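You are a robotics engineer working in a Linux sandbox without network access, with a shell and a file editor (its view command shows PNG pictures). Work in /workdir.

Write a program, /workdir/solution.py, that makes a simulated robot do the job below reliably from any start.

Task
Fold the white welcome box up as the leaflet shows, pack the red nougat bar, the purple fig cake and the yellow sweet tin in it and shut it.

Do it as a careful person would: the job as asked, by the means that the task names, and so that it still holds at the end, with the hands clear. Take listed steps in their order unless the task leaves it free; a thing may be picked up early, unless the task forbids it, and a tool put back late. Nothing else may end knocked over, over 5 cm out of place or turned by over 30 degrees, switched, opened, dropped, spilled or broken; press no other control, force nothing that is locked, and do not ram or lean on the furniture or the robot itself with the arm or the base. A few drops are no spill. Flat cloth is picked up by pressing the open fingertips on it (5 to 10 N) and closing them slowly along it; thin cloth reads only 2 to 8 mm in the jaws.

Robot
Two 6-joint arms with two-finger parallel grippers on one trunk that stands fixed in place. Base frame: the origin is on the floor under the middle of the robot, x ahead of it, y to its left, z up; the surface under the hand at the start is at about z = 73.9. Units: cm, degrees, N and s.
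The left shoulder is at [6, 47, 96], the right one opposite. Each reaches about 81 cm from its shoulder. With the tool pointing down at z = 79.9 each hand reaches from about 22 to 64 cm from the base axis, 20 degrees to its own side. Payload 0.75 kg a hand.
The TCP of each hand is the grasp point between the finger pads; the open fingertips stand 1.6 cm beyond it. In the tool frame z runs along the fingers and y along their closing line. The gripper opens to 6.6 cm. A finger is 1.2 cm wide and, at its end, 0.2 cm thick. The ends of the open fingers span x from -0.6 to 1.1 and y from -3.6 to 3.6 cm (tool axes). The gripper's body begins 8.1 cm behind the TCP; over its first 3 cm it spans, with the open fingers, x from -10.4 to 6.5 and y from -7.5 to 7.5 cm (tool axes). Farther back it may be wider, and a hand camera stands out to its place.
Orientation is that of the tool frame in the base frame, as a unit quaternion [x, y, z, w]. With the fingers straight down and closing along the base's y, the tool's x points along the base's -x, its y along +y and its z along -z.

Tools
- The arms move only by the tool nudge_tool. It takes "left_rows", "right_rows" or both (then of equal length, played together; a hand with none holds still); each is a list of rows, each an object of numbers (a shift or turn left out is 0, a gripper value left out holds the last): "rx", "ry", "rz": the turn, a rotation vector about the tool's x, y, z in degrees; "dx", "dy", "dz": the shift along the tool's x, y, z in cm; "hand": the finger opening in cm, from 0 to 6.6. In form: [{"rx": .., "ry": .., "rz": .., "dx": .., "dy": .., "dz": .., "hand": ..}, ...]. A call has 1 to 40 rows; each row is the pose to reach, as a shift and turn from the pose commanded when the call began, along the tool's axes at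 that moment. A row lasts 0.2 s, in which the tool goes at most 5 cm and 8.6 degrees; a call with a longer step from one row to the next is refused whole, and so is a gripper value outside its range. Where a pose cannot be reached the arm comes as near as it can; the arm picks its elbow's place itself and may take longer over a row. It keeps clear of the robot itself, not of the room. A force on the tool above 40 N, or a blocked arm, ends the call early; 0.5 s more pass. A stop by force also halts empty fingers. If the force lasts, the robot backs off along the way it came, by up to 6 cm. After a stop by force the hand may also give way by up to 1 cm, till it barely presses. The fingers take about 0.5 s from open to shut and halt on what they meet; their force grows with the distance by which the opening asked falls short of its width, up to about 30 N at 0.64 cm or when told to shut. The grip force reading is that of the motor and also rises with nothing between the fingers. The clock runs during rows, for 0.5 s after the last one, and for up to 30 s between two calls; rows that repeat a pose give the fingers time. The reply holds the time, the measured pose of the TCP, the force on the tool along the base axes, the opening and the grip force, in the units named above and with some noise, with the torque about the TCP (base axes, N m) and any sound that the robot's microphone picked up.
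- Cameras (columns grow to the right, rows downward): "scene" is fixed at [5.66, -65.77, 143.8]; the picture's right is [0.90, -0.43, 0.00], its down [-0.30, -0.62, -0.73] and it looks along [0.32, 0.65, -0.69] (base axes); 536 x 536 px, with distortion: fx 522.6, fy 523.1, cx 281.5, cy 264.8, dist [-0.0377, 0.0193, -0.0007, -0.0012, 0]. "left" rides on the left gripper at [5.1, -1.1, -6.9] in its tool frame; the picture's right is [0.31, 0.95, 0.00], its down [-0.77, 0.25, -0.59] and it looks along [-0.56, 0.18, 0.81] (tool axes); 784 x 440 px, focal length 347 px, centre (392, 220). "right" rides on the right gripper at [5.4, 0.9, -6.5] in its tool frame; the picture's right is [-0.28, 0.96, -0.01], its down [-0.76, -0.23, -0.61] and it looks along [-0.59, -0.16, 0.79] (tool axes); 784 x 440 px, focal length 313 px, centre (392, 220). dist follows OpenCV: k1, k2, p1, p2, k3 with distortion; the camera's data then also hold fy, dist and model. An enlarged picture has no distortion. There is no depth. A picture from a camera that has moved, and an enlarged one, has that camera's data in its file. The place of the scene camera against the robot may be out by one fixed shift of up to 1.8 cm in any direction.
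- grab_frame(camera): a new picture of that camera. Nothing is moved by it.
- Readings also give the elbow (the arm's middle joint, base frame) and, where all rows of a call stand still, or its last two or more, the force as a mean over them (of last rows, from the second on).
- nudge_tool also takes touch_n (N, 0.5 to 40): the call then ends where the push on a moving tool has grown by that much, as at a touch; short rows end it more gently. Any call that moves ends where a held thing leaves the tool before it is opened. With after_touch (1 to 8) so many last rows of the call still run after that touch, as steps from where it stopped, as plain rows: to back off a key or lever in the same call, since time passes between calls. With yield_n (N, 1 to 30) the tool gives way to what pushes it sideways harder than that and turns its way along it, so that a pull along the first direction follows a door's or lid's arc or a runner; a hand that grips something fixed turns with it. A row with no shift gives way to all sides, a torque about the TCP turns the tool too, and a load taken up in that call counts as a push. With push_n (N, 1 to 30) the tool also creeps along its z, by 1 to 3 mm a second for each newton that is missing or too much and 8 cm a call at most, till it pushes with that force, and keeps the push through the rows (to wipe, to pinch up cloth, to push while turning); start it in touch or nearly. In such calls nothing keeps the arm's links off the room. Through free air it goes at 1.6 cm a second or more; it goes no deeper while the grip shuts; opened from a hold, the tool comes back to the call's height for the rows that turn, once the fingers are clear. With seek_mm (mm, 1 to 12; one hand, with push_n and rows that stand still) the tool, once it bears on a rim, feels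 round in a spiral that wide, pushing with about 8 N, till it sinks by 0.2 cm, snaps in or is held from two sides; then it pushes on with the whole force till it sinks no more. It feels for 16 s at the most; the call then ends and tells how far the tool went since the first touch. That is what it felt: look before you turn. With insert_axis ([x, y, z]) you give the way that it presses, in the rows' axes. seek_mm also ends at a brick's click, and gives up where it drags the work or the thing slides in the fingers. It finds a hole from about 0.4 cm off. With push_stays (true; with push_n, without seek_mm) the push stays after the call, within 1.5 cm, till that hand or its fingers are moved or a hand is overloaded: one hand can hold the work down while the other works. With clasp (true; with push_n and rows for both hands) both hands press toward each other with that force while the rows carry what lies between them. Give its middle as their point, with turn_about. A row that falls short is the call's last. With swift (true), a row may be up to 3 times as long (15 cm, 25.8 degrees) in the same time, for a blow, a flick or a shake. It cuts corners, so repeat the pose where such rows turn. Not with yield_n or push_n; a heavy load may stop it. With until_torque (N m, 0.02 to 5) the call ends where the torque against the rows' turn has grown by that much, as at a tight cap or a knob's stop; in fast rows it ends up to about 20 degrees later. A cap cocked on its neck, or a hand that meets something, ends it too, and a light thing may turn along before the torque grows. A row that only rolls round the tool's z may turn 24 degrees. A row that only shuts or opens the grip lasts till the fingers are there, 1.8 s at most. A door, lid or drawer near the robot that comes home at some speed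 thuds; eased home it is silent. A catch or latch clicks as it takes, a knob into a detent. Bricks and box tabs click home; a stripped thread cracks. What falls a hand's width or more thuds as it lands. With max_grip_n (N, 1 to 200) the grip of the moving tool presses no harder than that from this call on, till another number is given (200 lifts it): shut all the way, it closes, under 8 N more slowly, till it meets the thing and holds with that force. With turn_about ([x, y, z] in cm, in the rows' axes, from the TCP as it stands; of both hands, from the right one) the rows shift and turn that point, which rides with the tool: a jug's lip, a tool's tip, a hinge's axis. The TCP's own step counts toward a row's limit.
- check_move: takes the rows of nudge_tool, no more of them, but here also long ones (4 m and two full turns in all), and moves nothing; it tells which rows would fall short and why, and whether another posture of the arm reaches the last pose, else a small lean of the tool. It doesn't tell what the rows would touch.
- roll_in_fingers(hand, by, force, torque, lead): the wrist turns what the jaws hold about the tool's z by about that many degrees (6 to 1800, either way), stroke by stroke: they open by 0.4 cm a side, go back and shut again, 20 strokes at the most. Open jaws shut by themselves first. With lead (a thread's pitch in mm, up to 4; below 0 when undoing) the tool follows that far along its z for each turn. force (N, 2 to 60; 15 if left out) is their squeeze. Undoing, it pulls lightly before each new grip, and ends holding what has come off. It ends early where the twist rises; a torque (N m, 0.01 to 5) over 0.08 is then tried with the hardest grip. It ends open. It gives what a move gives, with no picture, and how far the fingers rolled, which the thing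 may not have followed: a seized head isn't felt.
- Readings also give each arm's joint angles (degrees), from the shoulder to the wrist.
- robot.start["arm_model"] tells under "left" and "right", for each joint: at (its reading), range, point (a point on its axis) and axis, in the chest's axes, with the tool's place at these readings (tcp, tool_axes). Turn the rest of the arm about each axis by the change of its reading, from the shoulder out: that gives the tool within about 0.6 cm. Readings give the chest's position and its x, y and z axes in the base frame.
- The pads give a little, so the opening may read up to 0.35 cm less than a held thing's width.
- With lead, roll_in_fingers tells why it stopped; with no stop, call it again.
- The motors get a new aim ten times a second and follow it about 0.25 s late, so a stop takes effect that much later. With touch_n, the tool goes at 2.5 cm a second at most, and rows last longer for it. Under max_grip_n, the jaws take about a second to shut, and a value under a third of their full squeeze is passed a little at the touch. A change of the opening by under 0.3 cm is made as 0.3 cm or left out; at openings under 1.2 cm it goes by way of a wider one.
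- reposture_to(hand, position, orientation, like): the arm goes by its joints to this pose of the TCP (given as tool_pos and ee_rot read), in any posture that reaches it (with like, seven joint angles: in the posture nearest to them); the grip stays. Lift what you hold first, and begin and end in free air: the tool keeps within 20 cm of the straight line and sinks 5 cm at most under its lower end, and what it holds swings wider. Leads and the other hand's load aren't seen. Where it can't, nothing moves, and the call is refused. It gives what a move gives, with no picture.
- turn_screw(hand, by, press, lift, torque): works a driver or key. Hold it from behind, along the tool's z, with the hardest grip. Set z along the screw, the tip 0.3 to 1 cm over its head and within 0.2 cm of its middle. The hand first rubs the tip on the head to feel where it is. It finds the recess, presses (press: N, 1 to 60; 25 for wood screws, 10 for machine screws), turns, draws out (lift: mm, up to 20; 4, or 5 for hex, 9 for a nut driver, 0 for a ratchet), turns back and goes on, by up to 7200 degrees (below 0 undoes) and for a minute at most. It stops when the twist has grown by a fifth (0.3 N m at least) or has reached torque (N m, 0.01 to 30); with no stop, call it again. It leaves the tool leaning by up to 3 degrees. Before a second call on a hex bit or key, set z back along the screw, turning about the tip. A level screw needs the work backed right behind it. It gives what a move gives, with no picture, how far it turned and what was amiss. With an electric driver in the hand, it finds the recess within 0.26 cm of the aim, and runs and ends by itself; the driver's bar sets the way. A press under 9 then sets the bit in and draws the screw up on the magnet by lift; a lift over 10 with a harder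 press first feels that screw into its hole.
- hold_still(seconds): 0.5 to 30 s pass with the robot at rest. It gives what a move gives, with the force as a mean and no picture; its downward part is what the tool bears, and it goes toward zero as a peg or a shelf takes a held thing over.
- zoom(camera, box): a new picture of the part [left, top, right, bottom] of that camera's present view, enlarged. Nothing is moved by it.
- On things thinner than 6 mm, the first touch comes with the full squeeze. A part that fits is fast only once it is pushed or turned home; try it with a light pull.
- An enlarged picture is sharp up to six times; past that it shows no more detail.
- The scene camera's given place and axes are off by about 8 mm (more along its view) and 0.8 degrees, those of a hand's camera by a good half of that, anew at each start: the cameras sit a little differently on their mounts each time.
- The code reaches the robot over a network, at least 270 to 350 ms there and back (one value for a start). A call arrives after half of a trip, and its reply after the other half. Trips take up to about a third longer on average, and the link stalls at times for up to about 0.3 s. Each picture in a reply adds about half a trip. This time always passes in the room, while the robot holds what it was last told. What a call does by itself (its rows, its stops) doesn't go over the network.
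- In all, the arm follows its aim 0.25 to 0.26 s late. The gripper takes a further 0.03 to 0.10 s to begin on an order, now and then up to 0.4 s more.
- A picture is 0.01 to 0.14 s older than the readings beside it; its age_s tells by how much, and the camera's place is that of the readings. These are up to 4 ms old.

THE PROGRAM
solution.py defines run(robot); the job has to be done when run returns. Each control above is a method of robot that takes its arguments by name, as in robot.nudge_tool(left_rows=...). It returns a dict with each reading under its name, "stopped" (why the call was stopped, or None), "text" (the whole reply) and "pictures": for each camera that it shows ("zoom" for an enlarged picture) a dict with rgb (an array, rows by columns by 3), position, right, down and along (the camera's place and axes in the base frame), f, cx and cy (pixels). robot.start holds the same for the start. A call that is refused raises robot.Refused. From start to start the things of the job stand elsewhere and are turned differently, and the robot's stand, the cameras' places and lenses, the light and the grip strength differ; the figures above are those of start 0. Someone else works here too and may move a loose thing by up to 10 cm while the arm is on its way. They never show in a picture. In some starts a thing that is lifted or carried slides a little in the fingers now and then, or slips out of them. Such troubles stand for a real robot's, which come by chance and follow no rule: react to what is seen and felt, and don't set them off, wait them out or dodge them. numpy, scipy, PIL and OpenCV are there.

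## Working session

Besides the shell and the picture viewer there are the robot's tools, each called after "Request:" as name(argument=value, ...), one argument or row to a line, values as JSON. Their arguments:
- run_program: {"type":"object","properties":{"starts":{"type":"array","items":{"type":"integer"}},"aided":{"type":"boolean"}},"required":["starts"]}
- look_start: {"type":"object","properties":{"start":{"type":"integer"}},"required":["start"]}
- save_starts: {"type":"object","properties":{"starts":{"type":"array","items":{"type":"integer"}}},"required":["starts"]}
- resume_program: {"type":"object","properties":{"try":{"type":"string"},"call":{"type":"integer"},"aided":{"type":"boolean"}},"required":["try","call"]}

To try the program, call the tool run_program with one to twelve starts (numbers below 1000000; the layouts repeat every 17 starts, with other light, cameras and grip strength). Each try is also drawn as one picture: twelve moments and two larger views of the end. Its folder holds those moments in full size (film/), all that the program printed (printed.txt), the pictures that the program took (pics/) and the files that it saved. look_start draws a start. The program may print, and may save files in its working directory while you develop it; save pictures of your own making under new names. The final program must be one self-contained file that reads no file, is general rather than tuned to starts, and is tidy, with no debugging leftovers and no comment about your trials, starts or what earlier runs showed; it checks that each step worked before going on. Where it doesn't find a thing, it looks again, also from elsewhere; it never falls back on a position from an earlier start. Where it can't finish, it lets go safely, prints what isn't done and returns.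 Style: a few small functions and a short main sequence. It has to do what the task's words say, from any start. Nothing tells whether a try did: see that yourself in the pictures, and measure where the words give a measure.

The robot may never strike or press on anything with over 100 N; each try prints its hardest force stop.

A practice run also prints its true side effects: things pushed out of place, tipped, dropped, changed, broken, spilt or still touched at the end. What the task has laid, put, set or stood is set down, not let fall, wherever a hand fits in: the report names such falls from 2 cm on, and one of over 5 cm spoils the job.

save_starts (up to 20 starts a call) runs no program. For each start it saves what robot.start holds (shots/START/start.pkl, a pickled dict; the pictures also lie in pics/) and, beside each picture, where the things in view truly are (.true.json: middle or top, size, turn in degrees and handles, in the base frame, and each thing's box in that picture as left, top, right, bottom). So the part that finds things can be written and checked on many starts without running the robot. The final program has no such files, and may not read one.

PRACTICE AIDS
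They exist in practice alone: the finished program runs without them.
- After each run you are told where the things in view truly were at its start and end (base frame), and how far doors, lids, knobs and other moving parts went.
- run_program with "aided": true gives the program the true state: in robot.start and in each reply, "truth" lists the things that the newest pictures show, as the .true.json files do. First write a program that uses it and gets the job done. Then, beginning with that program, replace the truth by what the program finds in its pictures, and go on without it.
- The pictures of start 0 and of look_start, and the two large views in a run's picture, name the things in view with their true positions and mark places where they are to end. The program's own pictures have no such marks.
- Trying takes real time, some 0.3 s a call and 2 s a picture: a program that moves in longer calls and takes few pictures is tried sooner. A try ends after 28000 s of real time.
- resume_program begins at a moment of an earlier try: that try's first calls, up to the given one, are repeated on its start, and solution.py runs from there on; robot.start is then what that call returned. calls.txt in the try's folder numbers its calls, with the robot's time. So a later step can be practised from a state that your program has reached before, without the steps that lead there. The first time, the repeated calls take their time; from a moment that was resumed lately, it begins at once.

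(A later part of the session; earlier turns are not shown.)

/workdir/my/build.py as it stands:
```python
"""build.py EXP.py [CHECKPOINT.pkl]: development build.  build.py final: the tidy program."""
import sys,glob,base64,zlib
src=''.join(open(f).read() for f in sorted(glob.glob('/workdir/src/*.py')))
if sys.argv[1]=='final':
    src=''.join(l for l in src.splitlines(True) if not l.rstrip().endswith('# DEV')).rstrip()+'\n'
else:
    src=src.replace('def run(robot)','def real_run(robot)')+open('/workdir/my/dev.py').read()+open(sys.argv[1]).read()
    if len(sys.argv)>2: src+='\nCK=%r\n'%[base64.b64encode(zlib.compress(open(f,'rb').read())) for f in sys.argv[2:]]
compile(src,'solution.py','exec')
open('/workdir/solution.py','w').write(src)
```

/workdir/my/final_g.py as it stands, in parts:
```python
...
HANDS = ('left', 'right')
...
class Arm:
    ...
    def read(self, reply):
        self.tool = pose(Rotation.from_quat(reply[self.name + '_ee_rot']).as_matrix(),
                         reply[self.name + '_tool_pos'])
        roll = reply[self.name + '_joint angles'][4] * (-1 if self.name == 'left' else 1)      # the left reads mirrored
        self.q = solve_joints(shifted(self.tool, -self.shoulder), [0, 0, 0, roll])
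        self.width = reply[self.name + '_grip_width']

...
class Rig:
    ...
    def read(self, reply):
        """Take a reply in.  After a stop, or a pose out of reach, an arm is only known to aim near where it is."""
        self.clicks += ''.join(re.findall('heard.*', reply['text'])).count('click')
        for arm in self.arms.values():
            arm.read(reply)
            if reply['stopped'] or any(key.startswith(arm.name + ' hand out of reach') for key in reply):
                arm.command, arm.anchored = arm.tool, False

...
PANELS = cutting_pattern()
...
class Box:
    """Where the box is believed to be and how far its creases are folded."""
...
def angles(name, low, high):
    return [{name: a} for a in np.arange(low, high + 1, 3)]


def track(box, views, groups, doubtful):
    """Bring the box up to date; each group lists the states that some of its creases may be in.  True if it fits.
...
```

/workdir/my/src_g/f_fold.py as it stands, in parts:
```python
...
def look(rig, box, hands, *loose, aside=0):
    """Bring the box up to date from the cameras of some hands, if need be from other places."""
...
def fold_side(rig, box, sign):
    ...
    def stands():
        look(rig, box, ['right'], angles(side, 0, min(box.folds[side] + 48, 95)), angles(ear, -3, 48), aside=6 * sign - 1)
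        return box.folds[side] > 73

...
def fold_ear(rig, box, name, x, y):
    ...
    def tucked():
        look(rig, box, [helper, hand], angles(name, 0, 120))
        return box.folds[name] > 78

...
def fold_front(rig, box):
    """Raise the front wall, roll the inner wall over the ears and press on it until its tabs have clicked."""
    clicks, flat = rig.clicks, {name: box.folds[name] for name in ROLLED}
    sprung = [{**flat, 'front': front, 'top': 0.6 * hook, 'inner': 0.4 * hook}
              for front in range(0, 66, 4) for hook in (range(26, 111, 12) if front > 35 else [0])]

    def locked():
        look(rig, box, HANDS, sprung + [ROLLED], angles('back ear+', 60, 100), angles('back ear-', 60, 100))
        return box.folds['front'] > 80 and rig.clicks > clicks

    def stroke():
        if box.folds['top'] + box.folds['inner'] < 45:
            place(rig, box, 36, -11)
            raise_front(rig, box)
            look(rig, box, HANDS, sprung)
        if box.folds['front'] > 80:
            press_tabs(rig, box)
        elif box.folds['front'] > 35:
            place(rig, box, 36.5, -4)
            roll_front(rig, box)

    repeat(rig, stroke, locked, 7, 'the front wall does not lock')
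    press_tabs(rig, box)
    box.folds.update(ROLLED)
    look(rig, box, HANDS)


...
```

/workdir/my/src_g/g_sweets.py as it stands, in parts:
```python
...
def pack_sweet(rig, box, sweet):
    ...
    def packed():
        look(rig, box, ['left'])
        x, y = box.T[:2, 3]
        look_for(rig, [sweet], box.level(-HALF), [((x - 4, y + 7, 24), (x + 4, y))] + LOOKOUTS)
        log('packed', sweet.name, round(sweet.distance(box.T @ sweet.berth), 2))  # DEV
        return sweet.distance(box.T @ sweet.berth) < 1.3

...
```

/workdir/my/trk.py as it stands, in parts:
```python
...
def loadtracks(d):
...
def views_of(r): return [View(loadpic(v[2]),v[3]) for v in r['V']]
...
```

```bash
cd /workdir; for s in 630 634 639 641; do echo == $s; grep -n -B6 -A1 reposture runs/100_start$s/calls.txt | sed 's/^[0-9]*[-:]//; s/ s nudge_tool//; s/ s grab_frame/ G/; s/ s reposture_to/ R/' | tail -n +4| tr '\n' ';'; echo; python3 - <<E
import glob
L=[l.split() for l in open('runs/100_start$s/calls.txt')]
P=[f for f in sorted(glob.glob('runs/100_start$s/pics/*.png')) if '/000_' not in f]
g=0
for i,l in enumerate(L):
    if l[3]=='grab_frame': g+=1
    if l[3]=='reposture_to' and i>2 and L[i-1][3]!='reposture_to': print('call',l[0],'between',P[g-1][-14:],P[g][-14:],'of',len(L))
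E
done
```

```text
== 630
-;35 73.8;36 76.6;37 77.0 G;38 79.7;39 83.7;40 86.2;41 87.3 R;42 88.3 R;43 90.6;-;191 443.2;192 443.5 G;193 447.9;194 450.2;195 452.4;196 456.8;197 457.8 R;198 458.9 R;199 464.6;
call 41 between s/048_left.png s/060_left.png of 673
call 197 between /232_right.png /248_right.png of 673
== 634
-;223 568.5;224 571.7;225 572.0 G;226 576.8;227 579.9;228 584.9;229 586.1 R;230 587.2 R;231 588.4 R;232 589.4;-;239 607.5;240 610.8;241 611.1 G;242 615.7;243 618.8;244 624.5;245 625.6 R;246 627.2 R;247 631.9;-;300 782.7;301 785.9;302 786.2 G;303 790.9;304 794.0;305 798.5;306 799.7 R;307 800.8 R;308 803.8;-;315 820.6;316 823.8;317 824.2 G;318 828.5;319 831.7;320 836.7;321 837.8 R;322 839.0 R;323 840.1;-;330 857.9;331 861.0;332 861.4 G;333 865.8;334 869.0;335 874.2;336 875.4 R;337 876.5 R;338 877.7;
call 229 between /268_right.png /279_right.png of 699
call 245 between /286_right.png /294_right.png of 699
call 306 between /351_right.png /361_right.png of 699
call 321 between /367_right.png /377_right.png of 699
call 336 between /383_right.png /392_right.png of 699
== 639
-;266 656.9;267 657.4 G;268 661.8;269 664.1;270 666.3;271 670.6;272 671.7 R;273 672.8 R;274 678.7;-;314 801.5;315 804.8;316 805.1 G;317 809.5;318 812.6;319 818.0;320 819.1 R;321 820.7 R;322 825.2;-;413 1077.7;414 1081.5;415 1084.0;416 1089.9;417 1092.0;418 1095.7;419 1096.7 R;420 1097.8 R;421 1100.9;
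call 272 between /314_right.png /330_right.png of 678
call 320 between /367_right.png /375_right.png of 678
call 419 between /465_right.png s/493_left.png of 678
== 641
-;234 570.2;235 573.3;236 573.6 G;237 578.1;238 581.2;239 586.2;240 587.3 R;241 588.4 R;242 589.6;-;320 809.4;321 812.5;322 812.8 G;323 817.1;324 820.1;325 824.1;326 825.3 R;327 826.4 R;328 829.2;-;369 936.1 G;370 940.6;371 942.6;372 945.9;373 948.3;374 953.5;375 954.6 R;376 955.7 R;377 957.8;-;392 991.9 G;393 996.3;394 998.4;395 1001.7;396 1004.0;397 1009.2;398 1010.2 R;399 1011.2 R;400 1013.3;
call 240 between /280_right.png /290_right.png of 407
call 326 between /372_right.png /382_right.png of 407
call 375 between s/422_left.png s/435_left.png of 407
call 398 between s/446_left.png s/459_left.png of 407
```

```bash
cd /workdir && cat > my/stops.py <<'E'
"""stops.py PREFIX..: where re-anchoring (a stop) happened: call(moves since last picture)"""
import glob,sys
for pre in sys.argv[1:]:
  for d in sorted(glob.glob(f'runs/{pre}_start*')):
    L=[l.split() for l in open(d+'/calls.txt')]; n=0; o=[]
    for i,l in enumerate(L):
        if l[3]=='grab_frame': n=0
        elif l[3]=='reposture_to':
            if i>2 and L[i-1][3]!='reposture_to': o.append(f"{l[0]}({n}{'' if L[i+1][3]=='reposture_to' else 'a'})")
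        else: n+=1
    if o: print(d[5:],len(L),*o)
E
python3 my/stops.py 079 091 095 096 097 099 100; grep -h '^over side\|STOPPED\|stopped' runs/099*/log.txt runs/094*/log.txt | cut -c1-170
```

```text
079_start300 601 40(3) 176(3) 197(3)
079_start301 623 237(4) 276(3)
079_start302 618 195(3) 251(3) 397(3)
079_start303 640 208(3)
079_start304 630 70(3) 220(3) 235(3) 287(3)
079_start305 579 237(3)
079_start306 626 210(3) 364(9)
079_start307 613 215(3) 271(3)
079_start308 636 271(3) 571(3)
079_start309 668 48(3) 218(3) 233(3) 290(3)
079_start311 680 41(3) 275(3) 331(3)
091_start400 670 237(3) 252(3) 324(3) 423(9)
091_start401 688 273(3) 299(4) 366(3) 470(9)
091_start402 653 266(3) 285(3) 304(3)
091_start403 670 229(3) 244(3) 312(3)
091_start404 669 278(3) 297(3)
091_start405 635 218(3) 387(9)
091_start406 758 181(4) 245(3) 262(3) 337(3)
091_start407 627 206(3) 381(9)
091_start408 713 222(3) 304(3) 463(3) 692(3a)
091_start410 728 225(3) 240(3) 316(3)
091_start411 657 218(3) 286(3) 593(3)
095_start600 710 247(3) 262(3) 340(3)
095_start601 678 324(3)
095_start602 652 232(3) 293(3) 393(9)
095_start603 739 265(3) 463(9) 511(3)
095_start604 661 209(3) 224(3) 303(3)
095_start605 710 247(3) 351(3)
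095_start606 649 178(3) 273(3) 419(3)
095_start607 672 300(3) 319(3)
095_start608 685 452(3)
095_start609 686 53(3) 220(3) 235(3) 313(3) 615(3)
095_start610 696 342(3)
095_start611 628 204(3) 207(4)
096_start554 690 324(3)
096_start605 693 248(3) 276(4) 340(3)
096_start607 681 220(3) 239(3) 313(3) 328(3)
097_start612 674 217(3)
097_start613 689 220(3) 235(3) 313(3) 412(9)
097_start614 734 230(3) 313(3) 429(9) 646(3)
097_start615 673 213(3) 228(3) 397(9)
097_start616 665 223(3) 267(3) 307(3) 406(9)
097_start617 666 244(3) 312(3)
097_start618 674 230(3) 289(3)
097_start619 584 209(3) 577(4a)
097_start620 639 69(3) 256(3) 318(3) 333(3)
097_start621 661 210(3) 225(3) 281(3) 308(3)
097_start622 691 195(4) 255(3) 328(3)
099_start605 710 271(3) 355(3) 454(9)
099_start607 676 252(3) 307(3) 322(3)
099_start619 668 231(3)
099_start620 708 241(3)
100_start630 673 41(3) 197(4)
100_start631 703 246(3) 261(3) 331(3) 346(3) 446(9)
100_start632 672 40(3) 320(3)
100_start633 721 240(3) 255(3) 323(3) 669(3)
100_start634 699 229(3) 245(3) 306(3) 321(3) 336(3)
100_start635 731 292(3) 438(3)
100_start637 696 234(3) 318(3) 321(4)
100_start638 641 286(3)
100_start639 678 272(4) 320(3) 419(9)
100_start640 648 190(3) 258(3)
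100_start641 407 240(3) 326(3) 375(5) 398(5)
over side+ 135  1.08 [4.9, 0.5, 18.6]
   !! 270 stopped in row 21 (right hand): the held thing left the tool; the commanded pose is now the measured one
over side+ 150  1.68 [4.0, -2.4, 14.0]
over side- 135  1.29 [-0.2, 0.8, 20.9]
   !! 354 stopped in row 21 (right hand): the held thing left the tool; the commanded pose is now the measured one
over side- 150  1.89 [0.9, 0.5, 23.8]
   !! 453 stopped in row 12 (left hand): the held thing left the tool; the commanded pose is now the measured one
over side+ 135  1.13 [5.3, 1.7, 19.0]
   !! 251 stopped in row 21 (right hand): the held thing left the tool; the commanded pose is now the measured one
over side+ 150  1.99 [4.7, -1.3, 17.3]
   !! 306 stopped in row 19 (right hand): the force on the tool passed its limit at 40 N (the readings are from after the stop); the commanded pose is now the measured on
   !! STOPPED 
    ~~~~~~~~^^^^^^^^^^^^^^^^^^^^^^^^^^^^^^^^^^^^^^^^^^^^^^^ Stopped('stopped in row 19 (right hand): the force on the tool passed its limit at 40 N (t
   !! 321 stopped in row 21 (right hand): the held thing left the tool; the commanded pose is now the measured one
over side- 150  1.82 [-5.0, -2.6, 23.0]
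over side+ 135  1.33 [3.4, 2.7, 19.9]
over side+ 150  1.73 [-0.2, -3.2, 17.8]
   !! 230 stopped in row 20 (right hand): the held thing left the tool; the commanded pose is now the measured one
over side+ 150  2.18 [1.5, -0.2, 15.4]
over side- 135  1.22 [-12.4, -11.0, 21.9]
over side- 150  2.07 [0.6, -0.5, 23.9]
over side+ 135  1.29 [0.7, -1.5, 21.2]
   !! 240 stopped in row 20 (right hand): the held thing left the tool; the commanded pose is now the measured one
over side+ 150  2.11 [1.2, -1.9, 16.0]
over side- 135  1.58 [-12.3, -11.7, 24.1]
over side- 150  2.13 [0.2, -0.8, 24.7]
   !! 241 stopped in row 19 (right hand): the held thing left the tool; the commanded pose is now the measured one
over side+ 135  1.19 [1.7, 1.2, 19.3]
over side+ 150  1.96 [0.9, -3.5, 16.8]
over side- 135  1.45 [-11.9, -11.1, 24.0]
   !! 336 stopped in row 20 (right hand): the held thing left the tool; the commanded pose is now the measured one
over side- 150  2.01 [2.7, 3.0, 22.8]
over side+ 135  1.35 [3.6, -2.7, 18.8]
   !! 230 stopped in row 20 (right hand): the held thing left the tool; the commanded pose is now the measured one
over side+ 150  2.07 [1.0, -5.3, 18.0]
   !! 246 stopped in row 16 (right hand): the force on the tool passed its limit at 40 N (the readings are from after the stop); the commanded pose is now the measured on
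over side- 135  1.41 [-13.1, -10.9, 25.2]
   !! 304 stopped in row 21 (right hand): the held thing left the tool; the commanded pose is now the measured one
over side- 150  2.07 [-8.1, -6.8, 26.1]
   !! 608 stopped in row 6 (left hand): the held thing left the tool; the commanded pose is now the measured one
over side+ 135  1.33 [4.3, 0.7, 18.9]
over side+ 150  1.9 [3.1, -2.9, 13.8]
   !! 246 stopped in row 20 (right hand): the held thing left the tool; the commanded pose is now the measured one
over side+ 150  2.14 [4.3, -0.4, 17.1]
   !! 262 stopped in row 16 (right hand): the force on the tool passed its limit at 40 N (the readings are from after the stop); the commanded pose is now the measured on
over side- 135  1.43 [-12.7, -9.5, 22.0]
   !! 331 stopped in row 21 (right hand): the held thing left the tool; the commanded pose is now the measured one
over side- 150  2.07 [-3.3, -1.4, 21.7]
over side+ 135  1.05 [3.3, 1.0, 18.7]
over side+ 150  1.9 [0.1, -4.3, 18.2]
over side+ 150  2.18 [0.8, -4.5, 16.2]
over side- 135  1.12 [-11.2, -10.2, 21.6]
over side- 150  2.07 [0.4, 0.8, 22.9]
   !! 382 stopped in row 12 (left hand): the held thing left the tool; the commanded pose is now the measured one
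over side+ 135  1.06 [2.8, 0.1, 19.1]
   !! 259 stopped in row 18 (right hand): the held thing left the tool; the commanded pose is now the measured one
over side+ 150  1.96 [2.9, -0.6, 15.2]
over side- 135  1.37 [-11.7, -10.6, 23.8]
   !! 321 stopped in row 22 (right hand): the held thing left the tool; the commanded pose is now the measured one
over side- 150  2.11 [-1.0, -1.2, 23.1]
over side+ 135  1.13 [4.3, 2.7, 20.2]
   !! 257 stopped in row 22 (right hand): the held thing left the tool; the commanded pose is now the measured one
over side+ 150  1.92 [3.4, -3.4, 16.5]
   !! 322 stopped in row 2 (right hand): the force on the tool passed its limit at 40 N (the readings are from after the stop); the commanded pose is now the measured one
over side- 135  1.43 [-12.6, -9.7, 23.0]
over side- 150  1.73 [-1.4, -0.1, 23.1]
over side- 150  1.89 [0.2, 0.1, 24.3]
```

```bash
cd /workdir && python3 - <<'E'
import re
p='src/f_fold.py'; s=open(p).read()
a="angles(side, 0, min(box.folds[side] + 48, 95))"; assert a in s
s=s.replace(a,"angles(side, 0, min(box.folds[side] + 48, 84))")
a="look(rig, box, [helper, hand], angles(name, 0, 120))"; assert a in s
s=s.replace(a,"look(rig, box, [helper, hand], angles(PANELS[name][0], 60, 87), angles(name, 0, 120))")
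open(p,'w').write(s)
p='src/g_sweets.py'; s=open(p).read()
a="look(rig, box, ['left'])"; assert a in s
s=s.replace(a,"look(rig, box, HANDS)")
open(p,'w').write(s)
E
cat my/env.py; python3 my/rp.py runs/100_start641 641 400 2>&1 | tail -9
cat > my/tev2.py <<'E'
"""ear and side tracks with the new groups"""
exec(open('/workdir/my/trk.py').read())
import multiprocessing as mp
cv2.setNumThreads(1)
SH=[0]
def seen(box,share,loose): SH[0]=share
def work(r):
    views=views_of(r); out=[]; name=list(r['groups'][0][0])[0]; side=PANELS[name][0]
    for groups in (r['groups'],[angles(side,60,87),*r['groups']]):
        box=Box(r['before'][0]); box.folds=dict(r['before'][1]); track(box,views,groups,[])
        out+=[SH[0],box.folds[side]-r['t'].get(side,np.nan),box.folds[name]-r['t'].get(name,np.nan)]
    return r['d'],r['n'],name,r['t'].get(side,np.nan),out
R=[r for d in sys.argv[1:] for r in loadtracks(d) if len(r['groups'])==1 and 'ear' in list(r['groups'][0][0])[0]]
with mp.Pool(2) as p: O=p.map(work,R,1)
for name in sorted({o[2] for o in O}):
    E=np.array([o[4] for o in O if o[2]==name]); print(name,len(E),'side',np.nanpercentile([o[3] for o in O if o[2]==name],[0,50,100]),'mean',np.nanmean(E,0),'max',np.nanmax(abs(E),0),'minshare',E[:,[0,3]].min(0))
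for o in O:
    if np.nanmax(np.abs(o[4]))>6: print(o[:4],np.array(o[4]))
E
time python3 my/tev2.py runs/099_* runs/094_* runs/088_start32* 2>&1 | tail -30
```

```text
import glob as _g
exec(compile(''.join(open(f).read() for f in sorted(_g.glob('/workdir/src/*.py')))+open('/workdir/my/dev.py').read(),'/workdir/solution.py','exec'))
log=print
import json
from PIL import Image
def loadpic(f):
    c=json.load(open(f[:-4]+'.json')); c={k:(np.array(v) if isinstance(v,list) else v) for k,v in c.items()}; c['rgb']=np.array(Image.open(f).convert('RGB')); return c
class _S: pass
SPY=_S()
def loadck(f): return _U(open(f,'rb')).load()[2]
def loadviews(d):
    """(call, hand, picture, camera pose) of a run"""
    pics={}
    for f in sorted(_g.glob(d+'/pics/*.json')):
        c=json.load(open(f)); pics.setdefault(tuple(np.round(c['position'],2)),[]).append(f[:-5]+'.png')
    for k in pics: pics[k]=[f for f in pics[k] if '/000_' not in f]
    out=[]
    for l in open(d+'/views.txt'):
        w=l.split(); v=np.array(w[2:],float); fs=pics.get(tuple(np.round(v[1:4],2)))
        if fs: out.append((int(w[0]),w[1],fs.pop(0),np.r_[v[4:].reshape(3,4),[[0,0,0,1]]]))
    return out
def mont(ims,cols,w,name='my/m.png'):
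    ims=[Image.fromarray(np.uint8(i)) if not isinstance(i,Image.Image) else i for i in ims]; h=int(w*ims[0].size[1]/ims[0].size[0])
    W=Image.new('RGB',(w*cols,h*((len(ims)+cols-1)//cols)))
    for j,i in enumerate(ims): W.paste(i.resize((w,h),Image.LANCZOS),(w*(j%cols),h*(j//cols)))
    W.save('/workdir/'+name)
def picview(rig,f):
    """a view from a picture file, with a rig's calibration"""
    p=loadpic(f); arm=rig.arms['left' if 'left' in f else 'right']
    arm.q=solve_joints(shifted(camera_pose(p)@inv(arm.mount),-arm.shoulder),np.zeros(6)); return View(p,arm.camera())
    for hand, arm in rig.arms.items():
                       ~~~~~~~~~~~~^^
  File "/workdir/solution.py", line 287, in view
    return View(picture, arm.camera())
                                    ^^
  File "/workdir/my/rp.py", line 11, in grab_frame
    f=files.pop(0); assert camera in f,(f,camera); return {'pictures':{camera:loadpic(f)}}
                           ^^^^^^^^^^^
AssertionError: ('/workdir/runs/100_start641/pics/399_left.png', 'right')
numpy/lib/_nanfunctions_impl.py:1406: RuntimeWarning: All-NaN slice encountered
  return _nanquantile_unchecked(
/workdir/my/tev2.py:16: RuntimeWarning: Mean of empty slice
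  E=np.array([o[4] for o in O if o[2]==name]); print(name,len(E),'side',np.nanpercentile([o[3] for o in O if o[2]==name],[0,50,100]),'mean',np.nanmean(E,0),'max',np.nanmax(abs(E),0),'minshare',E[:,[0,3]].min(0))
/workdir/my/tev2.py:16: RuntimeWarning: All-NaN slice encountered
  E=np.array([o[4] for o in O if o[2]==name]); print(name,len(E),'side',np.nanpercentile([o[3] for o in O if o[2]==name],[0,50,100]),'mean',np.nanmean(E,0),'max',np.nanmax(abs(E),0),'minshare',E[:,[0,3]].min(0))
back ear+ 16 side [nan nan nan] mean [0.74  nan 3.28 0.74  nan 3.46] max [0.78  nan 4.33 0.77  nan 4.42] minshare [0.69 0.69]
back ear- 16 side [nan nan nan] mean [0.77  nan 3.84 0.77  nan 3.61] max [0.81  nan 6.48 0.81  nan 4.46] minshare [0.71 0.7 ]
front ear+ 16 side [nan nan nan] mean [0.73  nan 0.93 0.73  nan 0.95] max [0.77  nan 1.45 0.77  nan 1.57] minshare [0.66 0.66]
front ear- 16 side [nan nan nan] mean [0.78  nan 0.96 0.78  nan 1.26] max [0.84  nan 1.85 0.84  nan 1.86] minshare [0.72 0.74]
('runs/094_start401', 359, 'back ear-', nan) [0.78  nan 6.48 0.81  nan 3.76]
('runs/094_start409', 326, 'back ear-', nan) [0.79  nan 6.38 0.8   nan 3.47]
real	2m8.332s
user	4m5.170s
sys	0m5.031s
```

```bash
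cd /workdir && python3 my/rp.py runs/100_start641 641 400 2>&1 | grep '^see' | tail -4; sed -i "s/box.folds\[side\]-r\['t'\].get(side,np.nan)/box.folds[side]-r['before'][1][side]/; s/return r\['d'\],r\['n'\],name,r\['t'\].get(side,np.nan),out/return r['d'],r['n'],name,r['before'][1][side],out/" my/tev2.py; python3 my/tev2.py runs/099_* runs/094_* runs/078_start21* 2>&1 | tail -12; grep -h 'see.*side' runs/099*/log.txt runs/094_start4*/log.txt | grep -v front= | grep 'side.=[6-9]' | cut -c1-100
```

```text
see 0.86 [ 38.19 -11.28  74.64] {'side-': 67, 'back ear-': 10}
see 0.87 [ 37.12 -11.25  74.64] {}
see 0.89 [ 41.16 -10.88  74.64] {'side-': 68, 'back ear-': 29}
see 0.84 [ 37.13 -10.79  74.64] {}
back ear+ 18 side [72.08 76.72 80.77] mean [0.74 1.44 3.24 0.74 1.75 3.45] max [0.8  3.51 4.33 0.8  4.26 4.42] minshare [0.69 0.69]
back ear- 18 side [74.04 77.09 81.4 ] mean [0.77 0.37 3.68 0.77 1.15 3.47] max [0.82 0.85 6.48 0.82 4.77 4.27] minshare [0.71 0.7 ]
front ear+ 18 side [73.5  78.26 81.84] mean [0.73 0.74 0.98 0.73 0.87 0.99] max [0.77 1.47 1.45 0.77 1.78 1.57] minshare [0.66 0.66]
front ear- 18 side [74.57 77.76 81.87] mean [ 0.77 -0.15  1.03  0.78  0.47  1.29] max [0.81 1.89 1.85 0.81 4.69 1.86] minshare [0.72 0.72]
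('runs/094_start401', 359, 'back ear-', np.float64(75.76692514995904)) [0.78 0.25 6.48 0.81 4.45 3.76]
('runs/094_start409', 326, 'back ear-', np.float64(76.96459128618162)) [0.79 0.47 6.38 0.8  4.77 3.47]
  see #261 0.95 [ 32.12 -12.75] -2.2 err [ 0.6 -0.3] side+=63 backE+=11
  see #275 0.94 [ 32.8  -12.78] -1.8 err [ 0.7 -0.4] side+=74 backE+=9
  see #341 0.84 [ 39.51 -10.5 ] -4.9 err [ 0.7 -0.4] side-=65 backE-=10
  see #359 0.90 [ 38.44 -10.78] -1.9 err [ 0.7 -0.4] side-=79 backE-=-3
  see #242 0.88 [ 32.45 -13.02] 3.4 err [ 1.  -0.3] side+=65 backE+=11
  see #256 0.85 [ 33.31 -13.02] 3.6 err [ 1.  -0.3] side+=78 backE+=-0
  see #312 0.80 [ 40.56 -10.61] -3.4 err [ 1.  -0.2] side-=64 backE-=12
  see #326 0.85 [ 38.02 -11.43] -2.7 err [ 0.9 -0.2] side-=78 backE-=-3
  see #209 0.82 [ 31.85 -13.24] 2.8 err [-0.1 -0.4] side+=63 backE+=18
  see #221 0.86 [ 32.85 -13.27] 3.7 err [ 0.1 -0.5] side+=73 backE+=10
  see #236 0.84 [ 33.16 -13.05] 4.2 err [-0.  -0.4] side+=81 backE+=-2
  see #296 0.87 [ 38.   -11.54] -2.3 err [ 0.  -0.3] side-=67 backE-=11
  see #308 0.85 [ 37.5  -11.42] -1.9 err [ 0.  -0.3] side-=77 frontE-=-0/-6 backE-=-4
  see #231 0.68 [ 33.18 -13.03] -0.5 err [ 0.7 -0.8] side+=68 backE+=11
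  see #246 0.84 [ 33.62 -13.18] -0.3 err [ 0.7 -0.9] side+=81 backE+=-4
  see #306 0.89 [ 38.07 -11.23] -2.3 err [ 0.8 -0.9] side-=73 backE-=10
  see #318 0.85 [ 37.8  -11.32] -2.8 err [ 0.7 -0.9] side-=80 frontE-=0/-8 backE-=-4
  see #247 0.79 [ 31.87 -15.34] -1.4 err [ 0.7 -0.3] side+=67 backE+=12
  see #259 0.92 [ 33.68 -15.49] -2.0 err [ 0.6 -0.4] side+=76 backE+=2
  see #333 0.82 [ 37.97 -15.54] -2.4 err [ 0.7 -0.3] side-=70 backE-=11
  see #342 0.84 [ 38.99 -15.52] -3.5 err [ 0.7 -0.3] side-=76/80 backE-=-3
  see #227 0.92 [ 33.31 -15.35] 0.7 err [0.3 0.2] side+=68 backE+=11
  see #236 0.90 [ 32.97 -15.3 ] 1.1 err [0.3 0.2] side+=81 backE+=-3
  see #295 0.89 [ 38.47 -15.31] -2.7 err [0.3 0.2] side-=71 backE-=10
  see #309 0.86 [ 37.73 -15.62] -3.4 err [0.2 0.2] side-=77 frontE-=0/-6 backE-=-0
  see #225 0.82 [ 33.08 -15.54] -0.3 err [ 0.6 -0.3] side+=68 backE+=10
  see #237 0.89 [ 32.91 -15.37] 1.2 err [ 0.6 -0.4] side+=72 backE+=9
  see #252 0.94 [ 33.56 -15.67] 1.4 err [ 0.7 -0.4] side+=81 backE+=-4
  see #322 0.90 [ 38.53 -15.35] -2.6 err [ 0.6 -0.3] side-=71 backE-=10
  see #336 0.88 [ 37.99 -15.62] -2.5 err [ 0.6 -0.3] side-=75 backE-=-1
```

```bash
cd /workdir && python3 my/build.py final && grep -n 'DEV\|[^.]log(\|peek\|seen(\| st(' solution.py; diff solution.py my/final_g.py; cp solution.py my/final_h.py; rm -rf my/src_h; cp -r src my/src_h
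```

```text
1024c1024
<         look(rig, box, ['right'], angles(side, 0, min(box.folds[side] + 48, 84)), angles(ear, -3, 48), aside=6 * sign - 1)
---
>         look(rig, box, ['right'], angles(side, 0, min(box.folds[side] + 48, 95)), angles(ear, -3, 48), aside=6 * sign - 1)
1060c1060
<         look(rig, box, [helper, hand], angles(PANELS[name][0], 60, 87), angles(name, 0, 120))
---
>         look(rig, box, [helper, hand], angles(name, 0, 120))
1472c1472
<         look(rig, box, HANDS)
---
>         look(rig, box, ['left'])
```

Request:
run_program(
  starts=[650,651,652,653,654,655,656,657,658,659,660,661],
)

```text
start 650: the program ran to its end; ended at 1766 s after 667 calls; force stops 1, the hardest at 40 N; side effects: none; picture: runs/102_start650/film.png
truly, at the start (base frame, cm): white welcome box middle [36.8, -10.9, 73.3], turned -161.0 degrees; red nougat bar middle [28.2, 13.5, 74.1], turned -113.0 degrees; white welcome box inside top [36.8, -11.1, 73.4], turned -161.0 degrees; purple fig cake middle [42.7, 16.3, 74.1], turned 82.0 degrees; yellow sweet tin middle [43.0, 25.1, 74.1], turned -114.0 degrees; white welcome box back wall middle [40.4, -21.6, 73.3], turned to -0.0 degrees (shut 90.0, open 0.0); white welcome box left side middle [46.9, -7.5, 73.3], turned to -0.0 degrees (shut 90.0, open 0.0); white welcome box left back ear middle [50.5, -18.0, 73.3], turned to 0.0 degrees (shut 90.0, open 0.0); white welcome box right side middle [26.6, -14.4, 73.3], turned to -0.0 degrees (shut 90.0, open 0.0); white welcome box front wall middle [33.1, -0.3, 73.3], turned to -0.0 degrees (shut 90.0, open 0.0); white welcome box right back ear middle [30.2, -25.0, 73.3], turned to 0.0 degrees (shut 90.0, open 0.0); white welcome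 box left front ear middle [43.2, 3.2, 73.3], turned to -0.0 degrees (shut 90.0, open 0.0); white welcome box wall top middle [32.2, 2.4, 73.3], turned to -0.0 degrees (shut 90.0, open 0.0); white welcome box lid middle [43.8, -31.7, 73.3], turned to 0.0 degrees (shut 90.0, open 0.0); white welcome box right front ear middle [23.0, -3.7, 73.3], turned to -0.0 degrees (shut 90.0, open 0.0); white welcome box inner wall middle [31.3, 5.1, 73.3], turned to -0.0 degrees (shut 90.0, open 0.0)
truly, at the end (base frame, cm): white welcome box wall top middle [36.8, 10.0, 78.4], turned to 86.6 degrees (shut 90.0, open 0.0); white welcome box front wall middle [36.7, 10.3, 75.8], turned to 89.4 degrees (shut 90.0, open 0.0); white welcome box inner wall middle [36.8, 9.6, 75.9], turned to 92.6 degrees (shut 90.0, open 0.0); white welcome box lid middle [37.0, 0.9, 78.0], turned to 94.6 degrees (shut 90.0, open 0.0); white welcome box right side middle [28.8, 1.4, 75.8], turned to 89.6 degrees (shut 90.0, open 0.0); white welcome box right lid wing middle [29.4, 1.0, 76.0], turned to 94.8 degrees (shut 90.0, open 0.0); white welcome box left side middle [45.1, 1.8, 75.8], turned to 89.7 degrees (shut 90.0, open 0.0); white welcome box back wall middle [37.2, -7.1, 75.8], turned to 87.7 degrees (shut 90.0, open 0.0); tennis ball middle [66.3, 24.0, 76.8], turned 59.0 degrees; blue trinket dish middle [66.3, 24.0, 74.1], turned -121.0 degrees; box leaflet middle [74.2, -10.7, 86.4], turned -100.0 degrees
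truly, parts that move: white welcome box back wall turns from 90 (shut) to 0 (open) degrees: -0 at the start, -9.5 to 90.5 on the way, 87.7 at the end; white welcome box left side turns from 90 (shut) to 0 (open) degrees: -0 at the start, -0.1 to 138.7 on the way, 89.7 at the end; white welcome box left back ear turns from 90 (shut) to 0 (open) degrees: 0 at the start, -8.3 to 161.8 on the way, 89.6 at the end; white welcome box right side turns from 90 (shut) to 0 (open) degrees: -0 at the start, -0.1 to 140.4 on the way, 89.6 at the end; white welcome box front wall turns from 90 (shut) to 0 (open) degrees: -0 at the start, -0.1 to 90.6 on the way, 89.4 at the end; white welcome box right back ear turns from 90 (shut) to 0 (open) degrees: 0 at the start, -12.5 to 155.4 on the way, 89.5 at the end; white welcome box left front ear turns from 90 (shut) to 0 (open) degrees: -0 at the start, -7.5 to 163.7 on the way, 89.6 at the end; white welcome box wall top turns from 90 (shut) to 0 (open) degrees: -0 at the start, -0.1 to 96.8 on the way, 86.6 at the end
The box is folded, packed and shut.

start 651: the program ran to its end; ended at 1934 s after 741 calls; force stops 0; side effects: none; picture: runs/102_start651/film.png
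truly, at the start (base frame, cm): white welcome box middle [44.4, -16.1, 74.3], turned -173.0 degrees; red nougat bar middle [28.2, 9.2, 75.1], turned -108.0 degrees; white welcome box inside top [44.4, -16.3, 74.5], turned -173.0 degrees; purple fig cake middle [44.3, 10.0, 75.2], turned 17.0 degrees; yellow sweet tin middle [34.8, 9.1, 75.2], turned -111.0 degrees; white welcome box right side middle [33.8, -17.5, 74.3], turned to -0.0 degrees (shut 90.0, open 0.0); white welcome box right front ear middle [32.4, -6.3, 74.3], turned to -0.0 degrees (shut 90.0, open 0.0); white welcome box right back ear middle [35.2, -28.5, 74.3], turned to 0.0 degrees (shut 90.0, open 0.0); white welcome box inner wall middle [42.3, 0.7, 74.3], turned to -0.0 degrees (shut 90.0, open 0.0); white welcome box front wall middle [43.0, -5.0, 74.3], turned to -0.0 degrees (shut 90.0, open 0.0); white welcome box wall top middle [42.7, -2.1, 74.3], turned to -0.0 degrees (shut 90.0, open 0.0); tennis ball middle [57.0, 15.3, 77.9], turned 20.0 degrees; white welcome box back wall middle [45.8, -27.3, 74.3], turned to -0.0 degrees (shut 90.0, open 0.0); blue trinket dish middle [57.0, 15.3, 75.2], turned -160.0 degrees; white welcome box left side middle [55.0, -14.8, 74.3], turned to -0.0 degrees (shut 90.0, open 0.0); white welcome box left front ear middle [53.6, -3.6, 74.3], turned to -0.0 degrees (shut 90.0, open 0.0)
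truly, at the end (base frame, cm): white welcome box wall top middle [36.1, 10.7, 79.4], turned to 87.8 degrees (shut 90.0, open 0.0); white welcome box front wall middle [36.1, 11.0, 76.9], turned to 89.4 degrees (shut 90.0, open 0.0); white welcome box inner wall middle [36.1, 10.3, 76.9], turned to 91.4 degrees (shut 90.0, open 0.0); white welcome box lid flap middle [36.2, 9.9, 76.7], turned to 85.1 degrees (shut 90.0, open 0.0); white welcome box lid middle [36.5, 1.6, 79.1], turned to 94.6 degrees (shut 90.0, open 0.0); white welcome box right side middle [28.3, 2.0, 76.9], turned to 89.8 degrees (shut 90.0, open 0.0); white welcome box right lid wing middle [29.0, 1.6, 77.1], turned to 95.8 degrees (shut 90.0, open 0.0); white welcome box left side middle [44.6, 2.6, 76.9], turned to 89.6 degrees (shut 90.0, open 0.0); tennis ball middle [57.0, 15.3, 77.9], turned 20.0 degrees; blue trinket dish middle [57.0, 15.3, 75.2], turned -160.0 degrees; white welcome box back wall middle [36.8, -6.4, 76.9], turned to 87.7 degrees (shut 90.0, open 0.0); box leaflet middle [74.0, -15.5, 87.4], turned -93.0 degrees
truly, parts that move: white welcome box right side turns from 90 (shut) to 0 (open) degrees: -0 at the start, -0.4 to 138.8 on the way, 89.8 at the end; white welcome box right front ear turns from 90 (shut) to 0 (open) degrees: -0 at the start, -8.9 to 156.9 on the way, 89.6 at the end; white welcome box right back ear turns from 90 (shut) to 0 (open) degrees: 0 at the start, -11 to 149.8 on the way, 89.5 at the end; white welcome box inner wall turns from 90 (shut) to 0 (open) degrees: -0 at the start, -0 to 99.5 on the way, 91.4 at the end; white welcome box front wall turns from 90 (shut) to 0 (open) degrees: -0 at the start, -0.1 to 90.6 on the way, 89.4 at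 the end; white welcome box wall top turns from 90 (shut) to 0 (open) degrees: -0 at the start, -0 to 97 on the way, 87.8 at the end; white welcome box back wall turns from 90 (shut) to 0 (open) degrees: -0 at the start, -10.2 to 90.5 on the way, 87.7 at the end; white welcome box left side turns from 90 (shut) to 0 (open) degrees: -0 at the start, -0 to 140.6 on the way, 89.6 at the end
The box is folded, packed and shut.

start 652: the program ran to its end; ended at 1799 s after 692 calls; force stops 0; side effects: none; picture: runs/102_start652/film.png
truly, at the start (base frame, cm): white welcome box middle [37.4, -17.9, 74.4], turned 167.0 degrees; red nougat bar middle [49.3, 13.0, 75.2], turned 81.0 degrees; white welcome box inside top [37.4, -18.1, 74.5], turned 167.0 degrees; purple fig cake middle [39.2, 16.9, 75.2], turned -20.0 degrees; yellow sweet tin middle [25.1, 7.4, 75.2], turned 32.0 degrees; white welcome box inner wall middle [41.2, -1.4, 74.4], turned to -0.0 degrees (shut 90.0, open 0.0); tennis ball middle [61.4, 15.6, 77.9], turned 97.0 degrees; white welcome box wall top middle [40.6, -4.2, 74.4], turned to -0.0 degrees (shut 90.0, open 0.0); white welcome box right front ear middle [29.5, -4.5, 74.4], turned to -0.0 degrees (shut 90.0, open 0.0); white welcome box front wall middle [39.9, -7.0, 74.4], turned to -0.0 degrees (shut 90.0, open 0.0); blue trinket dish middle [61.4, 15.6, 75.2], turned -83.0 degrees; white welcome box right side middle [27.0, -15.5, 74.4], turned to -0.0 degrees (shut 90.0, open 0.0); white welcome box right back ear middle [24.5, -26.4, 74.4], turned to 0.0 degrees (shut 90.0, open 0.0); white welcome box left front ear middle [50.4, -9.4, 74.4], turned to -0.0 degrees (shut 90.0, open 0.0); white welcome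 box back wall middle [34.9, -28.9, 74.4], turned to -0.0 degrees (shut 90.0, open 0.0); white welcome box left side middle [47.8, -20.3, 74.4], turned to -0.0 degrees (shut 90.0, open 0.0)
truly, at the end (base frame, cm): white welcome box wall top middle [35.6, 10.7, 79.5], turned to 86.6 degrees (shut 90.0, open 0.0); white welcome box front wall middle [35.6, 11.0, 76.9], turned to 89.5 degrees (shut 90.0, open 0.0); white welcome box inner wall middle [35.6, 10.3, 77.0], turned to 92.6 degrees (shut 90.0, open 0.0); white welcome box lid flap middle [35.6, 9.9, 76.7], turned to 85.1 degrees (shut 90.0, open 0.0); white welcome box lid middle [36.2, 1.7, 79.1], turned to 94.6 degrees (shut 90.0, open 0.0); white welcome box right side middle [28.0, 1.8, 76.9], turned to 90.6 degrees (shut 90.0, open 0.0); white welcome box right lid wing middle [28.7, 1.4, 77.1], turned to 95.5 degrees (shut 90.0, open 0.0); white welcome box left lid wing middle [43.7, 2.4, 77.1], turned to 95.5 degrees (shut 90.0, open 0.0); white welcome box left side middle [44.3, 2.9, 76.9], turned to 89.6 degrees (shut 90.0, open 0.0); white welcome box back wall middle [36.7, -6.4, 76.9], turned to 87.7 degrees (shut 90.0, open 0.0); tennis ball middle [61.4, 15.6, 77.9], turned 97.0 degrees; blue trinket dish middle [61.4, 15.6, 75.2], turned -83.0 degrees; box leaflet middle [66.3, -13.2, 87.5], turned -86.0 degrees
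truly, parts that move: white welcome box inner wall turns from 90 (shut) to 0 (open) degrees: -0 at the start, -0 to 106.5 on the way, 92.6 at the end; white welcome box wall top turns from 90 (shut) to 0 (open) degrees: -0 at the start, -0 to 97 on the way, 86.6 at the end; white welcome box right front ear turns from 90 (shut) to 0 (open) degrees: -0 at the start, -17.3 to 160.4 on the way, 89.6 at the end; white welcome box front wall turns from 90 (shut) to 0 (open) degrees: -0 at the start, -0 to 90.6 on the way, 89.5 at the end; white welcome box right side turns from 90 (shut) to 0 (open) degrees: -0 at the start, -0 to 142.4 on the way, 90.6 at the end; white welcome box right back ear turns from 90 (shut) to 0 (open) degrees: 0 at the start, -19.1 to 158.5 on the way, 89.5 at the end; white welcome box left front ear turns from 90 (shut) to 0 (open) degrees: -0 at the start, -8.7 to 162.9 on the way, 89.6 at the end; white welcome box back wall turns from 90 (shut) to 0 (open) degrees: -0 at the start, -8.6 to 90.5 on the way, 87.7 at the end
The box is folded, packed and shut.

start 653: the program ran to its end; ended at 1783 s after 674 calls; force stops 1, the hardest at 40 N; side effects: none; picture: runs/102_start653/film.png
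truly, at the start (base frame, cm): white welcome box middle [39.9, -21.7, 73.6], turned -158.0 degrees; red nougat bar middle [31.8, 19.9, 74.4], turned -54.0 degrees; white welcome box inside top [40.0, -21.9, 73.8], turned -158.0 degrees; purple fig cake middle [51.7, 19.6, 74.5], turned 109.0 degrees; yellow sweet tin middle [47.3, 7.5, 74.5], turned 78.0 degrees; white welcome box front wall middle [35.8, -11.3, 73.6], turned to -0.0 degrees (shut 90.0, open 0.0); white welcome box wall top middle [34.7, -8.6, 73.6], turned to -0.0 degrees (shut 90.0, open 0.0); white welcome box right front ear middle [25.8, -15.2, 73.6], turned to -0.0 degrees (shut 90.0, open 0.0); white welcome box inner wall middle [33.7, -5.9, 73.6], turned to -0.0 degrees (shut 90.0, open 0.0); white welcome box right side middle [30.0, -25.7, 73.6], turned to 0.0 degrees (shut 90.0, open 0.0); white welcome box left front ear middle [45.7, -7.3, 73.6], turned to -0.0 degrees (shut 90.0, open 0.0); white welcome box left side middle [49.9, -17.8, 73.6], turned to -0.0 degrees (shut 90.0, open 0.0); white welcome box back wall middle [44.1, -32.1, 73.6], turned to -0.0 degrees (shut 90.0, open 0.0); white welcome box right back ear middle [34.1, -36.0, 73.6], turned to 0.0 degrees (shut 90.0, open 0.0); white welcome box left back ear middle [54.0, -28.2, 73.6], turned to 0.0 degrees (shut 90.0, open 0.0); white welcome box lid middle [48.0, -42.1, 73.6], turned to 0.0 degrees (shut 90.0, open 0.0)
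truly, at the end (base frame, cm): white welcome box middle [37.2, 1.9, 73.6], turned -179.0 degrees; white welcome box wall top middle [37.0, 10.2, 78.8], turned to 87.1 degrees (shut 90.0, open 0.0); white welcome box front wall middle [37.0, 10.5, 76.2], turned to 89.4 degrees (shut 90.0, open 0.0); white welcome box inner wall middle [37.0, 9.8, 76.3], turned to 92.1 degrees (shut 90.0, open 0.0); white welcome box lid middle [37.2, 1.1, 78.4], turned to 94.6 degrees (shut 90.0, open 0.0); white welcome box right side middle [29.0, 1.7, 76.2], turned to 89.6 degrees (shut 90.0, open 0.0); white welcome box right lid wing middle [29.7, 1.2, 76.4], turned to 95.4 degrees (shut 90.0, open 0.0); white welcome box left lid wing middle [44.7, 1.6, 76.4], turned to 94.8 degrees (shut 90.0, open 0.0); white welcome box left side middle [45.3, 2.0, 76.2], turned to 89.6 degrees (shut 90.0, open 0.0); white welcome box back wall middle [37.4, -6.9, 76.2], turned to 87.7 degrees (shut 90.0, open 0.0); tennis ball middle [68.1, 16.4, 77.2], turned 116.0 degrees; blue trinket dish middle [68.1, 16.4, 74.5], turned -64.0 degrees; box leaflet middle [78.0, -19.8, 86.8], turned -80.0 degrees
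truly, parts that move: white welcome box front wall turns from 90 (shut) to 0 (open) degrees: -0 at the start, -0.1 to 90.6 on the way, 89.4 at the end; white welcome box wall top turns from 90 (shut) to 0 (open) degrees: -0 at the start, -0.1 to 97.1 on the way, 87.1 at the end; white welcome box right front ear turns from 90 (shut) to 0 (open) degrees: -0 at the start, -2 to 163.2 on the way, 89.6 at the end; white welcome box inner wall turns from 90 (shut) to 0 (open) degrees: -0 at the start, -0.2 to 100 on the way, 92.1 at the end; white welcome box right side turns from 90 (shut) to 0 (open) degrees: 0 at the start, -0.4 to 135.4 on the way, 89.6 at the end; white welcome box left front ear turns from 90 (shut) to 0 (open) degrees: -0 at the start, -3.3 to 164.1 on the way, 89.6 at the end; white welcome box left side turns from 90 (shut) to 0 (open) degrees: -0 at the start, -0.4 to 136.2 on the way, 89.6 at the end; white welcome box back wall turns from 90 (shut) to 0 (open) degrees: -0 at the start, -9.4 to 90.5 on the way, 87.7 at the end
The box is folded, packed and shut.

start 654: the program ran to its end; ended at 1907 s after 707 calls; force stops 0; side effects: none; picture: runs/102_start654/film.png
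truly, at the start (base frame, cm): white welcome box middle [42.2, -15.2, 73.3], turned 146.0 degrees; red nougat bar middle [35.0, 7.5, 74.1], turned 68.0 degrees; white welcome box inside top [42.1, -15.3, 73.4], turned 146.0 degrees; purple fig cake middle [44.7, 17.9, 74.1], turned 172.0 degrees; yellow sweet tin middle [44.7, 10.7, 74.1], turned -64.0 degrees; white welcome box right front ear middle [39.7, 0.1, 73.3], turned to -0.0 degrees (shut 90.0, open 0.0); white welcome box right side middle [33.4, -9.1, 73.3], turned to 0.0 degrees (shut 90.0, open 0.0); white welcome box right back ear middle [27.1, -18.4, 73.3], turned to 0.0 degrees (shut 90.0, open 0.0); white welcome box back wall middle [35.9, -24.5, 73.3], turned to -0.0 degrees (shut 90.0, open 0.0); white welcome box front wall middle [48.6, -5.9, 73.3], turned to -0.0 degrees (shut 90.0, open 0.0); white welcome box inner wall middle [51.8, -1.2, 73.3], turned to -0.0 degrees (shut 90.0, open 0.0); white welcome box wall top middle [50.2, -3.5, 73.3], turned to -0.0 degrees (shut 90.0, open 0.0); white welcome box right lid wing middle [21.7, -28.1, 73.3], turned to 0.0 degrees (shut 90.0, open 0.0); white welcome box left side middle [51.1, -21.2, 73.3], turned to -0.0 degrees (shut 90.0, open 0.0); white welcome box lid middle [29.8, -33.3, 73.3], turned to 0.0 degrees (shut 90.0, open 0.0); white welcome box left back ear middle [44.7, -30.5, 73.3], turned to 0.0 degrees (shut 90.0, open 0.0)
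truly, at the end (base frame, cm): white welcome box wall top middle [35.8, 10.4, 78.4], turned to 85.6 degrees (shut 90.0, open 0.0); white welcome box front wall middle [35.8, 10.7, 75.8], turned to 89.5 degrees (shut 90.0, open 0.0); white welcome box inner wall middle [35.8, 10.0, 75.9], turned to 93.5 degrees (shut 90.0, open 0.0); white welcome box lid middle [36.2, 1.4, 78.0], turned to 94.6 degrees (shut 90.0, open 0.0); white welcome box right side middle [28.0, 1.7, 75.8], turned to 90.1 degrees (shut 90.0, open 0.0); white welcome box right lid wing middle [28.6, 1.3, 76.0], turned to 95.4 degrees (shut 90.0, open 0.0); white welcome box left side middle [44.3, 2.4, 75.8], turned to 89.7 degrees (shut 90.0, open 0.0); white welcome box back wall middle [36.5, -6.7, 75.8], turned to 87.7 degrees (shut 90.0, open 0.0); tennis ball middle [64.0, 20.6, 76.8], turned 125.0 degrees; blue trinket dish middle [64.0, 20.6, 74.1], turned -55.0 degrees; box leaflet middle [77.7, -19.3, 86.4], turned -96.0 degrees
truly, parts that move: white welcome box right front ear turns from 90 (shut) to 0 (open) degrees: -0 at the start, -16.3 to 160.5 on the way, 89.6 at the end; white welcome box right side turns from 90 (shut) to 0 (open) degrees: 0 at the start, 0 to 142.6 on the way, 90.1 at the end; white welcome box right back ear turns from 90 (shut) to 0 (open) degrees: 0 at the start, -17.4 to 164.2 on the way, 89.5 at the end; white welcome box back wall turns from 90 (shut) to 0 (open) degrees: -0 at the start, -10.2 to 90.5 on the way, 87.7 at the end; white welcome box front wall turns from 90 (shut) to 0 (open) degrees: -0 at the start, -0 to 90.6 on the way, 89.5 at the end; white welcome box inner wall turns from 90 (shut) to 0 (open) degrees: -0 at the start, -0.1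 to 100.6 on the way, 93.5 at the end; white welcome box wall top turns from 90 (shut) to 0 (open) degrees: -0 at the start, -0.2 to 97.1 on the way, 85.6 at the end; white welcome box right lid wing turns from 90 (shut) to 0 (open) degrees: 0 at the start, 0 to 172 on the way, 95.4 at the end
The box is folded, packed and shut.

start 655: the program ran to its end; ended at 1786 s after 668 calls; force stops 2, the hardest at 40 N; side effects: none; picture: runs/102_start655/film.png
truly, at the start (base frame, cm): white welcome box middle [38.2, -10.7, 74.5], turned -153.0 degrees; red nougat bar middle [28.1, 28.4, 75.3], turned -92.0 degrees; white welcome box inside top [38.3, -10.8, 74.6], turned -153.0 degrees; purple fig cake middle [33.6, 17.0, 75.3], turned -64.0 degrees; yellow sweet tin middle [55.9, 16.6, 75.3], turned 165.0 degrees; tennis ball middle [53.4, 31.9, 78.0], turned 104.0 degrees; white welcome box front wall middle [33.0, -0.7, 74.5], turned to -0.0 degrees (shut 90.0, open 0.0); blue trinket dish middle [53.4, 31.9, 75.3], turned -76.0 degrees; white welcome box wall top middle [31.7, 1.8, 74.5], turned to -0.0 degrees (shut 90.0, open 0.0); white welcome box right front ear middle [23.5, -5.6, 74.5], turned to -0.0 degrees (shut 90.0, open 0.0); white welcome box right side middle [28.7, -15.6, 74.5], turned to -0.0 degrees (shut 90.0, open 0.0); white welcome box inner wall middle [30.4, 4.4, 74.5], turned to -0.0 degrees (shut 90.0, open 0.0); white welcome box left front ear middle [42.5, 4.2, 74.5], turned to -0.0 degrees (shut 90.0, open 0.0); white welcome box left side middle [47.7, -5.7, 74.5], turned to -0.0 degrees (shut 90.0, open 0.0); white welcome box back wall middle [43.4, -20.6, 74.5], turned to -0.0 degrees (shut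 90.0, open 0.0); white welcome box right back ear middle [33.9, -25.5, 74.5], turned to 0.0 degrees (shut 90.0, open 0.0)
truly, at the end (base frame, cm): white welcome box wall top middle [35.9, 10.8, 79.6], turned to 85.9 degrees (shut 90.0, open 0.0); white welcome box front wall middle [35.9, 11.1, 77.0], turned to 89.5 degrees (shut 90.0, open 0.0); white welcome box inner wall middle [35.9, 10.4, 77.1], turned to 93.3 degrees (shut 90.0, open 0.0); white welcome box lid middle [36.1, 1.7, 79.2], turned to 94.6 degrees (shut 90.0, open 0.0); white welcome box right side middle [27.9, 2.3, 77.0], turned to 89.8 degrees (shut 90.0, open 0.0); white welcome box right lid wing middle [28.5, 1.8, 77.2], turned to 94.4 degrees (shut 90.0, open 0.0); white welcome box left side middle [44.2, 2.6, 77.0], turned to 89.7 degrees (shut 90.0, open 0.0); tennis ball middle [53.4, 31.9, 78.0], turned 104.0 degrees; blue trinket dish middle [53.4, 31.9, 75.3], turned -76.0 degrees; white welcome box back wall middle [36.2, -6.3, 77.0], turned to 87.7 degrees (shut 90.0, open 0.0)
truly, parts that move: white welcome box front wall turns from 90 (shut) to 0 (open) degrees: -0 at the start, -0.1 to 90.6 on the way, 89.5 at the end; white welcome box wall top turns from 90 (shut) to 0 (open) degrees: -0 at the start, -0.1 to 97.3 on the way, 85.9 at the end; white welcome box right front ear turns from 90 (shut) to 0 (open) degrees: -0 at the start, -18.1 to 162.9 on the way, 89.6 at the end; white welcome box right side turns from 90 (shut) to 0 (open) degrees: -0 at the start, -0.1 to 143.3 on the way, 89.8 at the end; white welcome box inner wall turns from 90 (shut) to 0 (open) degrees: -0 at the start, -0 to 106.2 on the way, 93.3 at the end; white welcome box left front ear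 turns from 90 (shut) to 0 (open) degrees: -0 at the start, -6.7 to 162.5 on the way, 89.6 at the end; white welcome box left side turns from 90 (shut) to 0 (open) degrees: -0 at the start, -0 to 137.4 on the way, 89.7 at the end; white welcome box back wall turns from 90 (shut) to 0 (open) degrees: -0 at the start, -8.8 to 90.5 on the way, 87.7 at the end
The box is folded, packed and shut.

start 656: the program ran to its end; ended at 1855 s after 704 calls; force stops 0; side effects: none; picture: runs/102_start656/film.png
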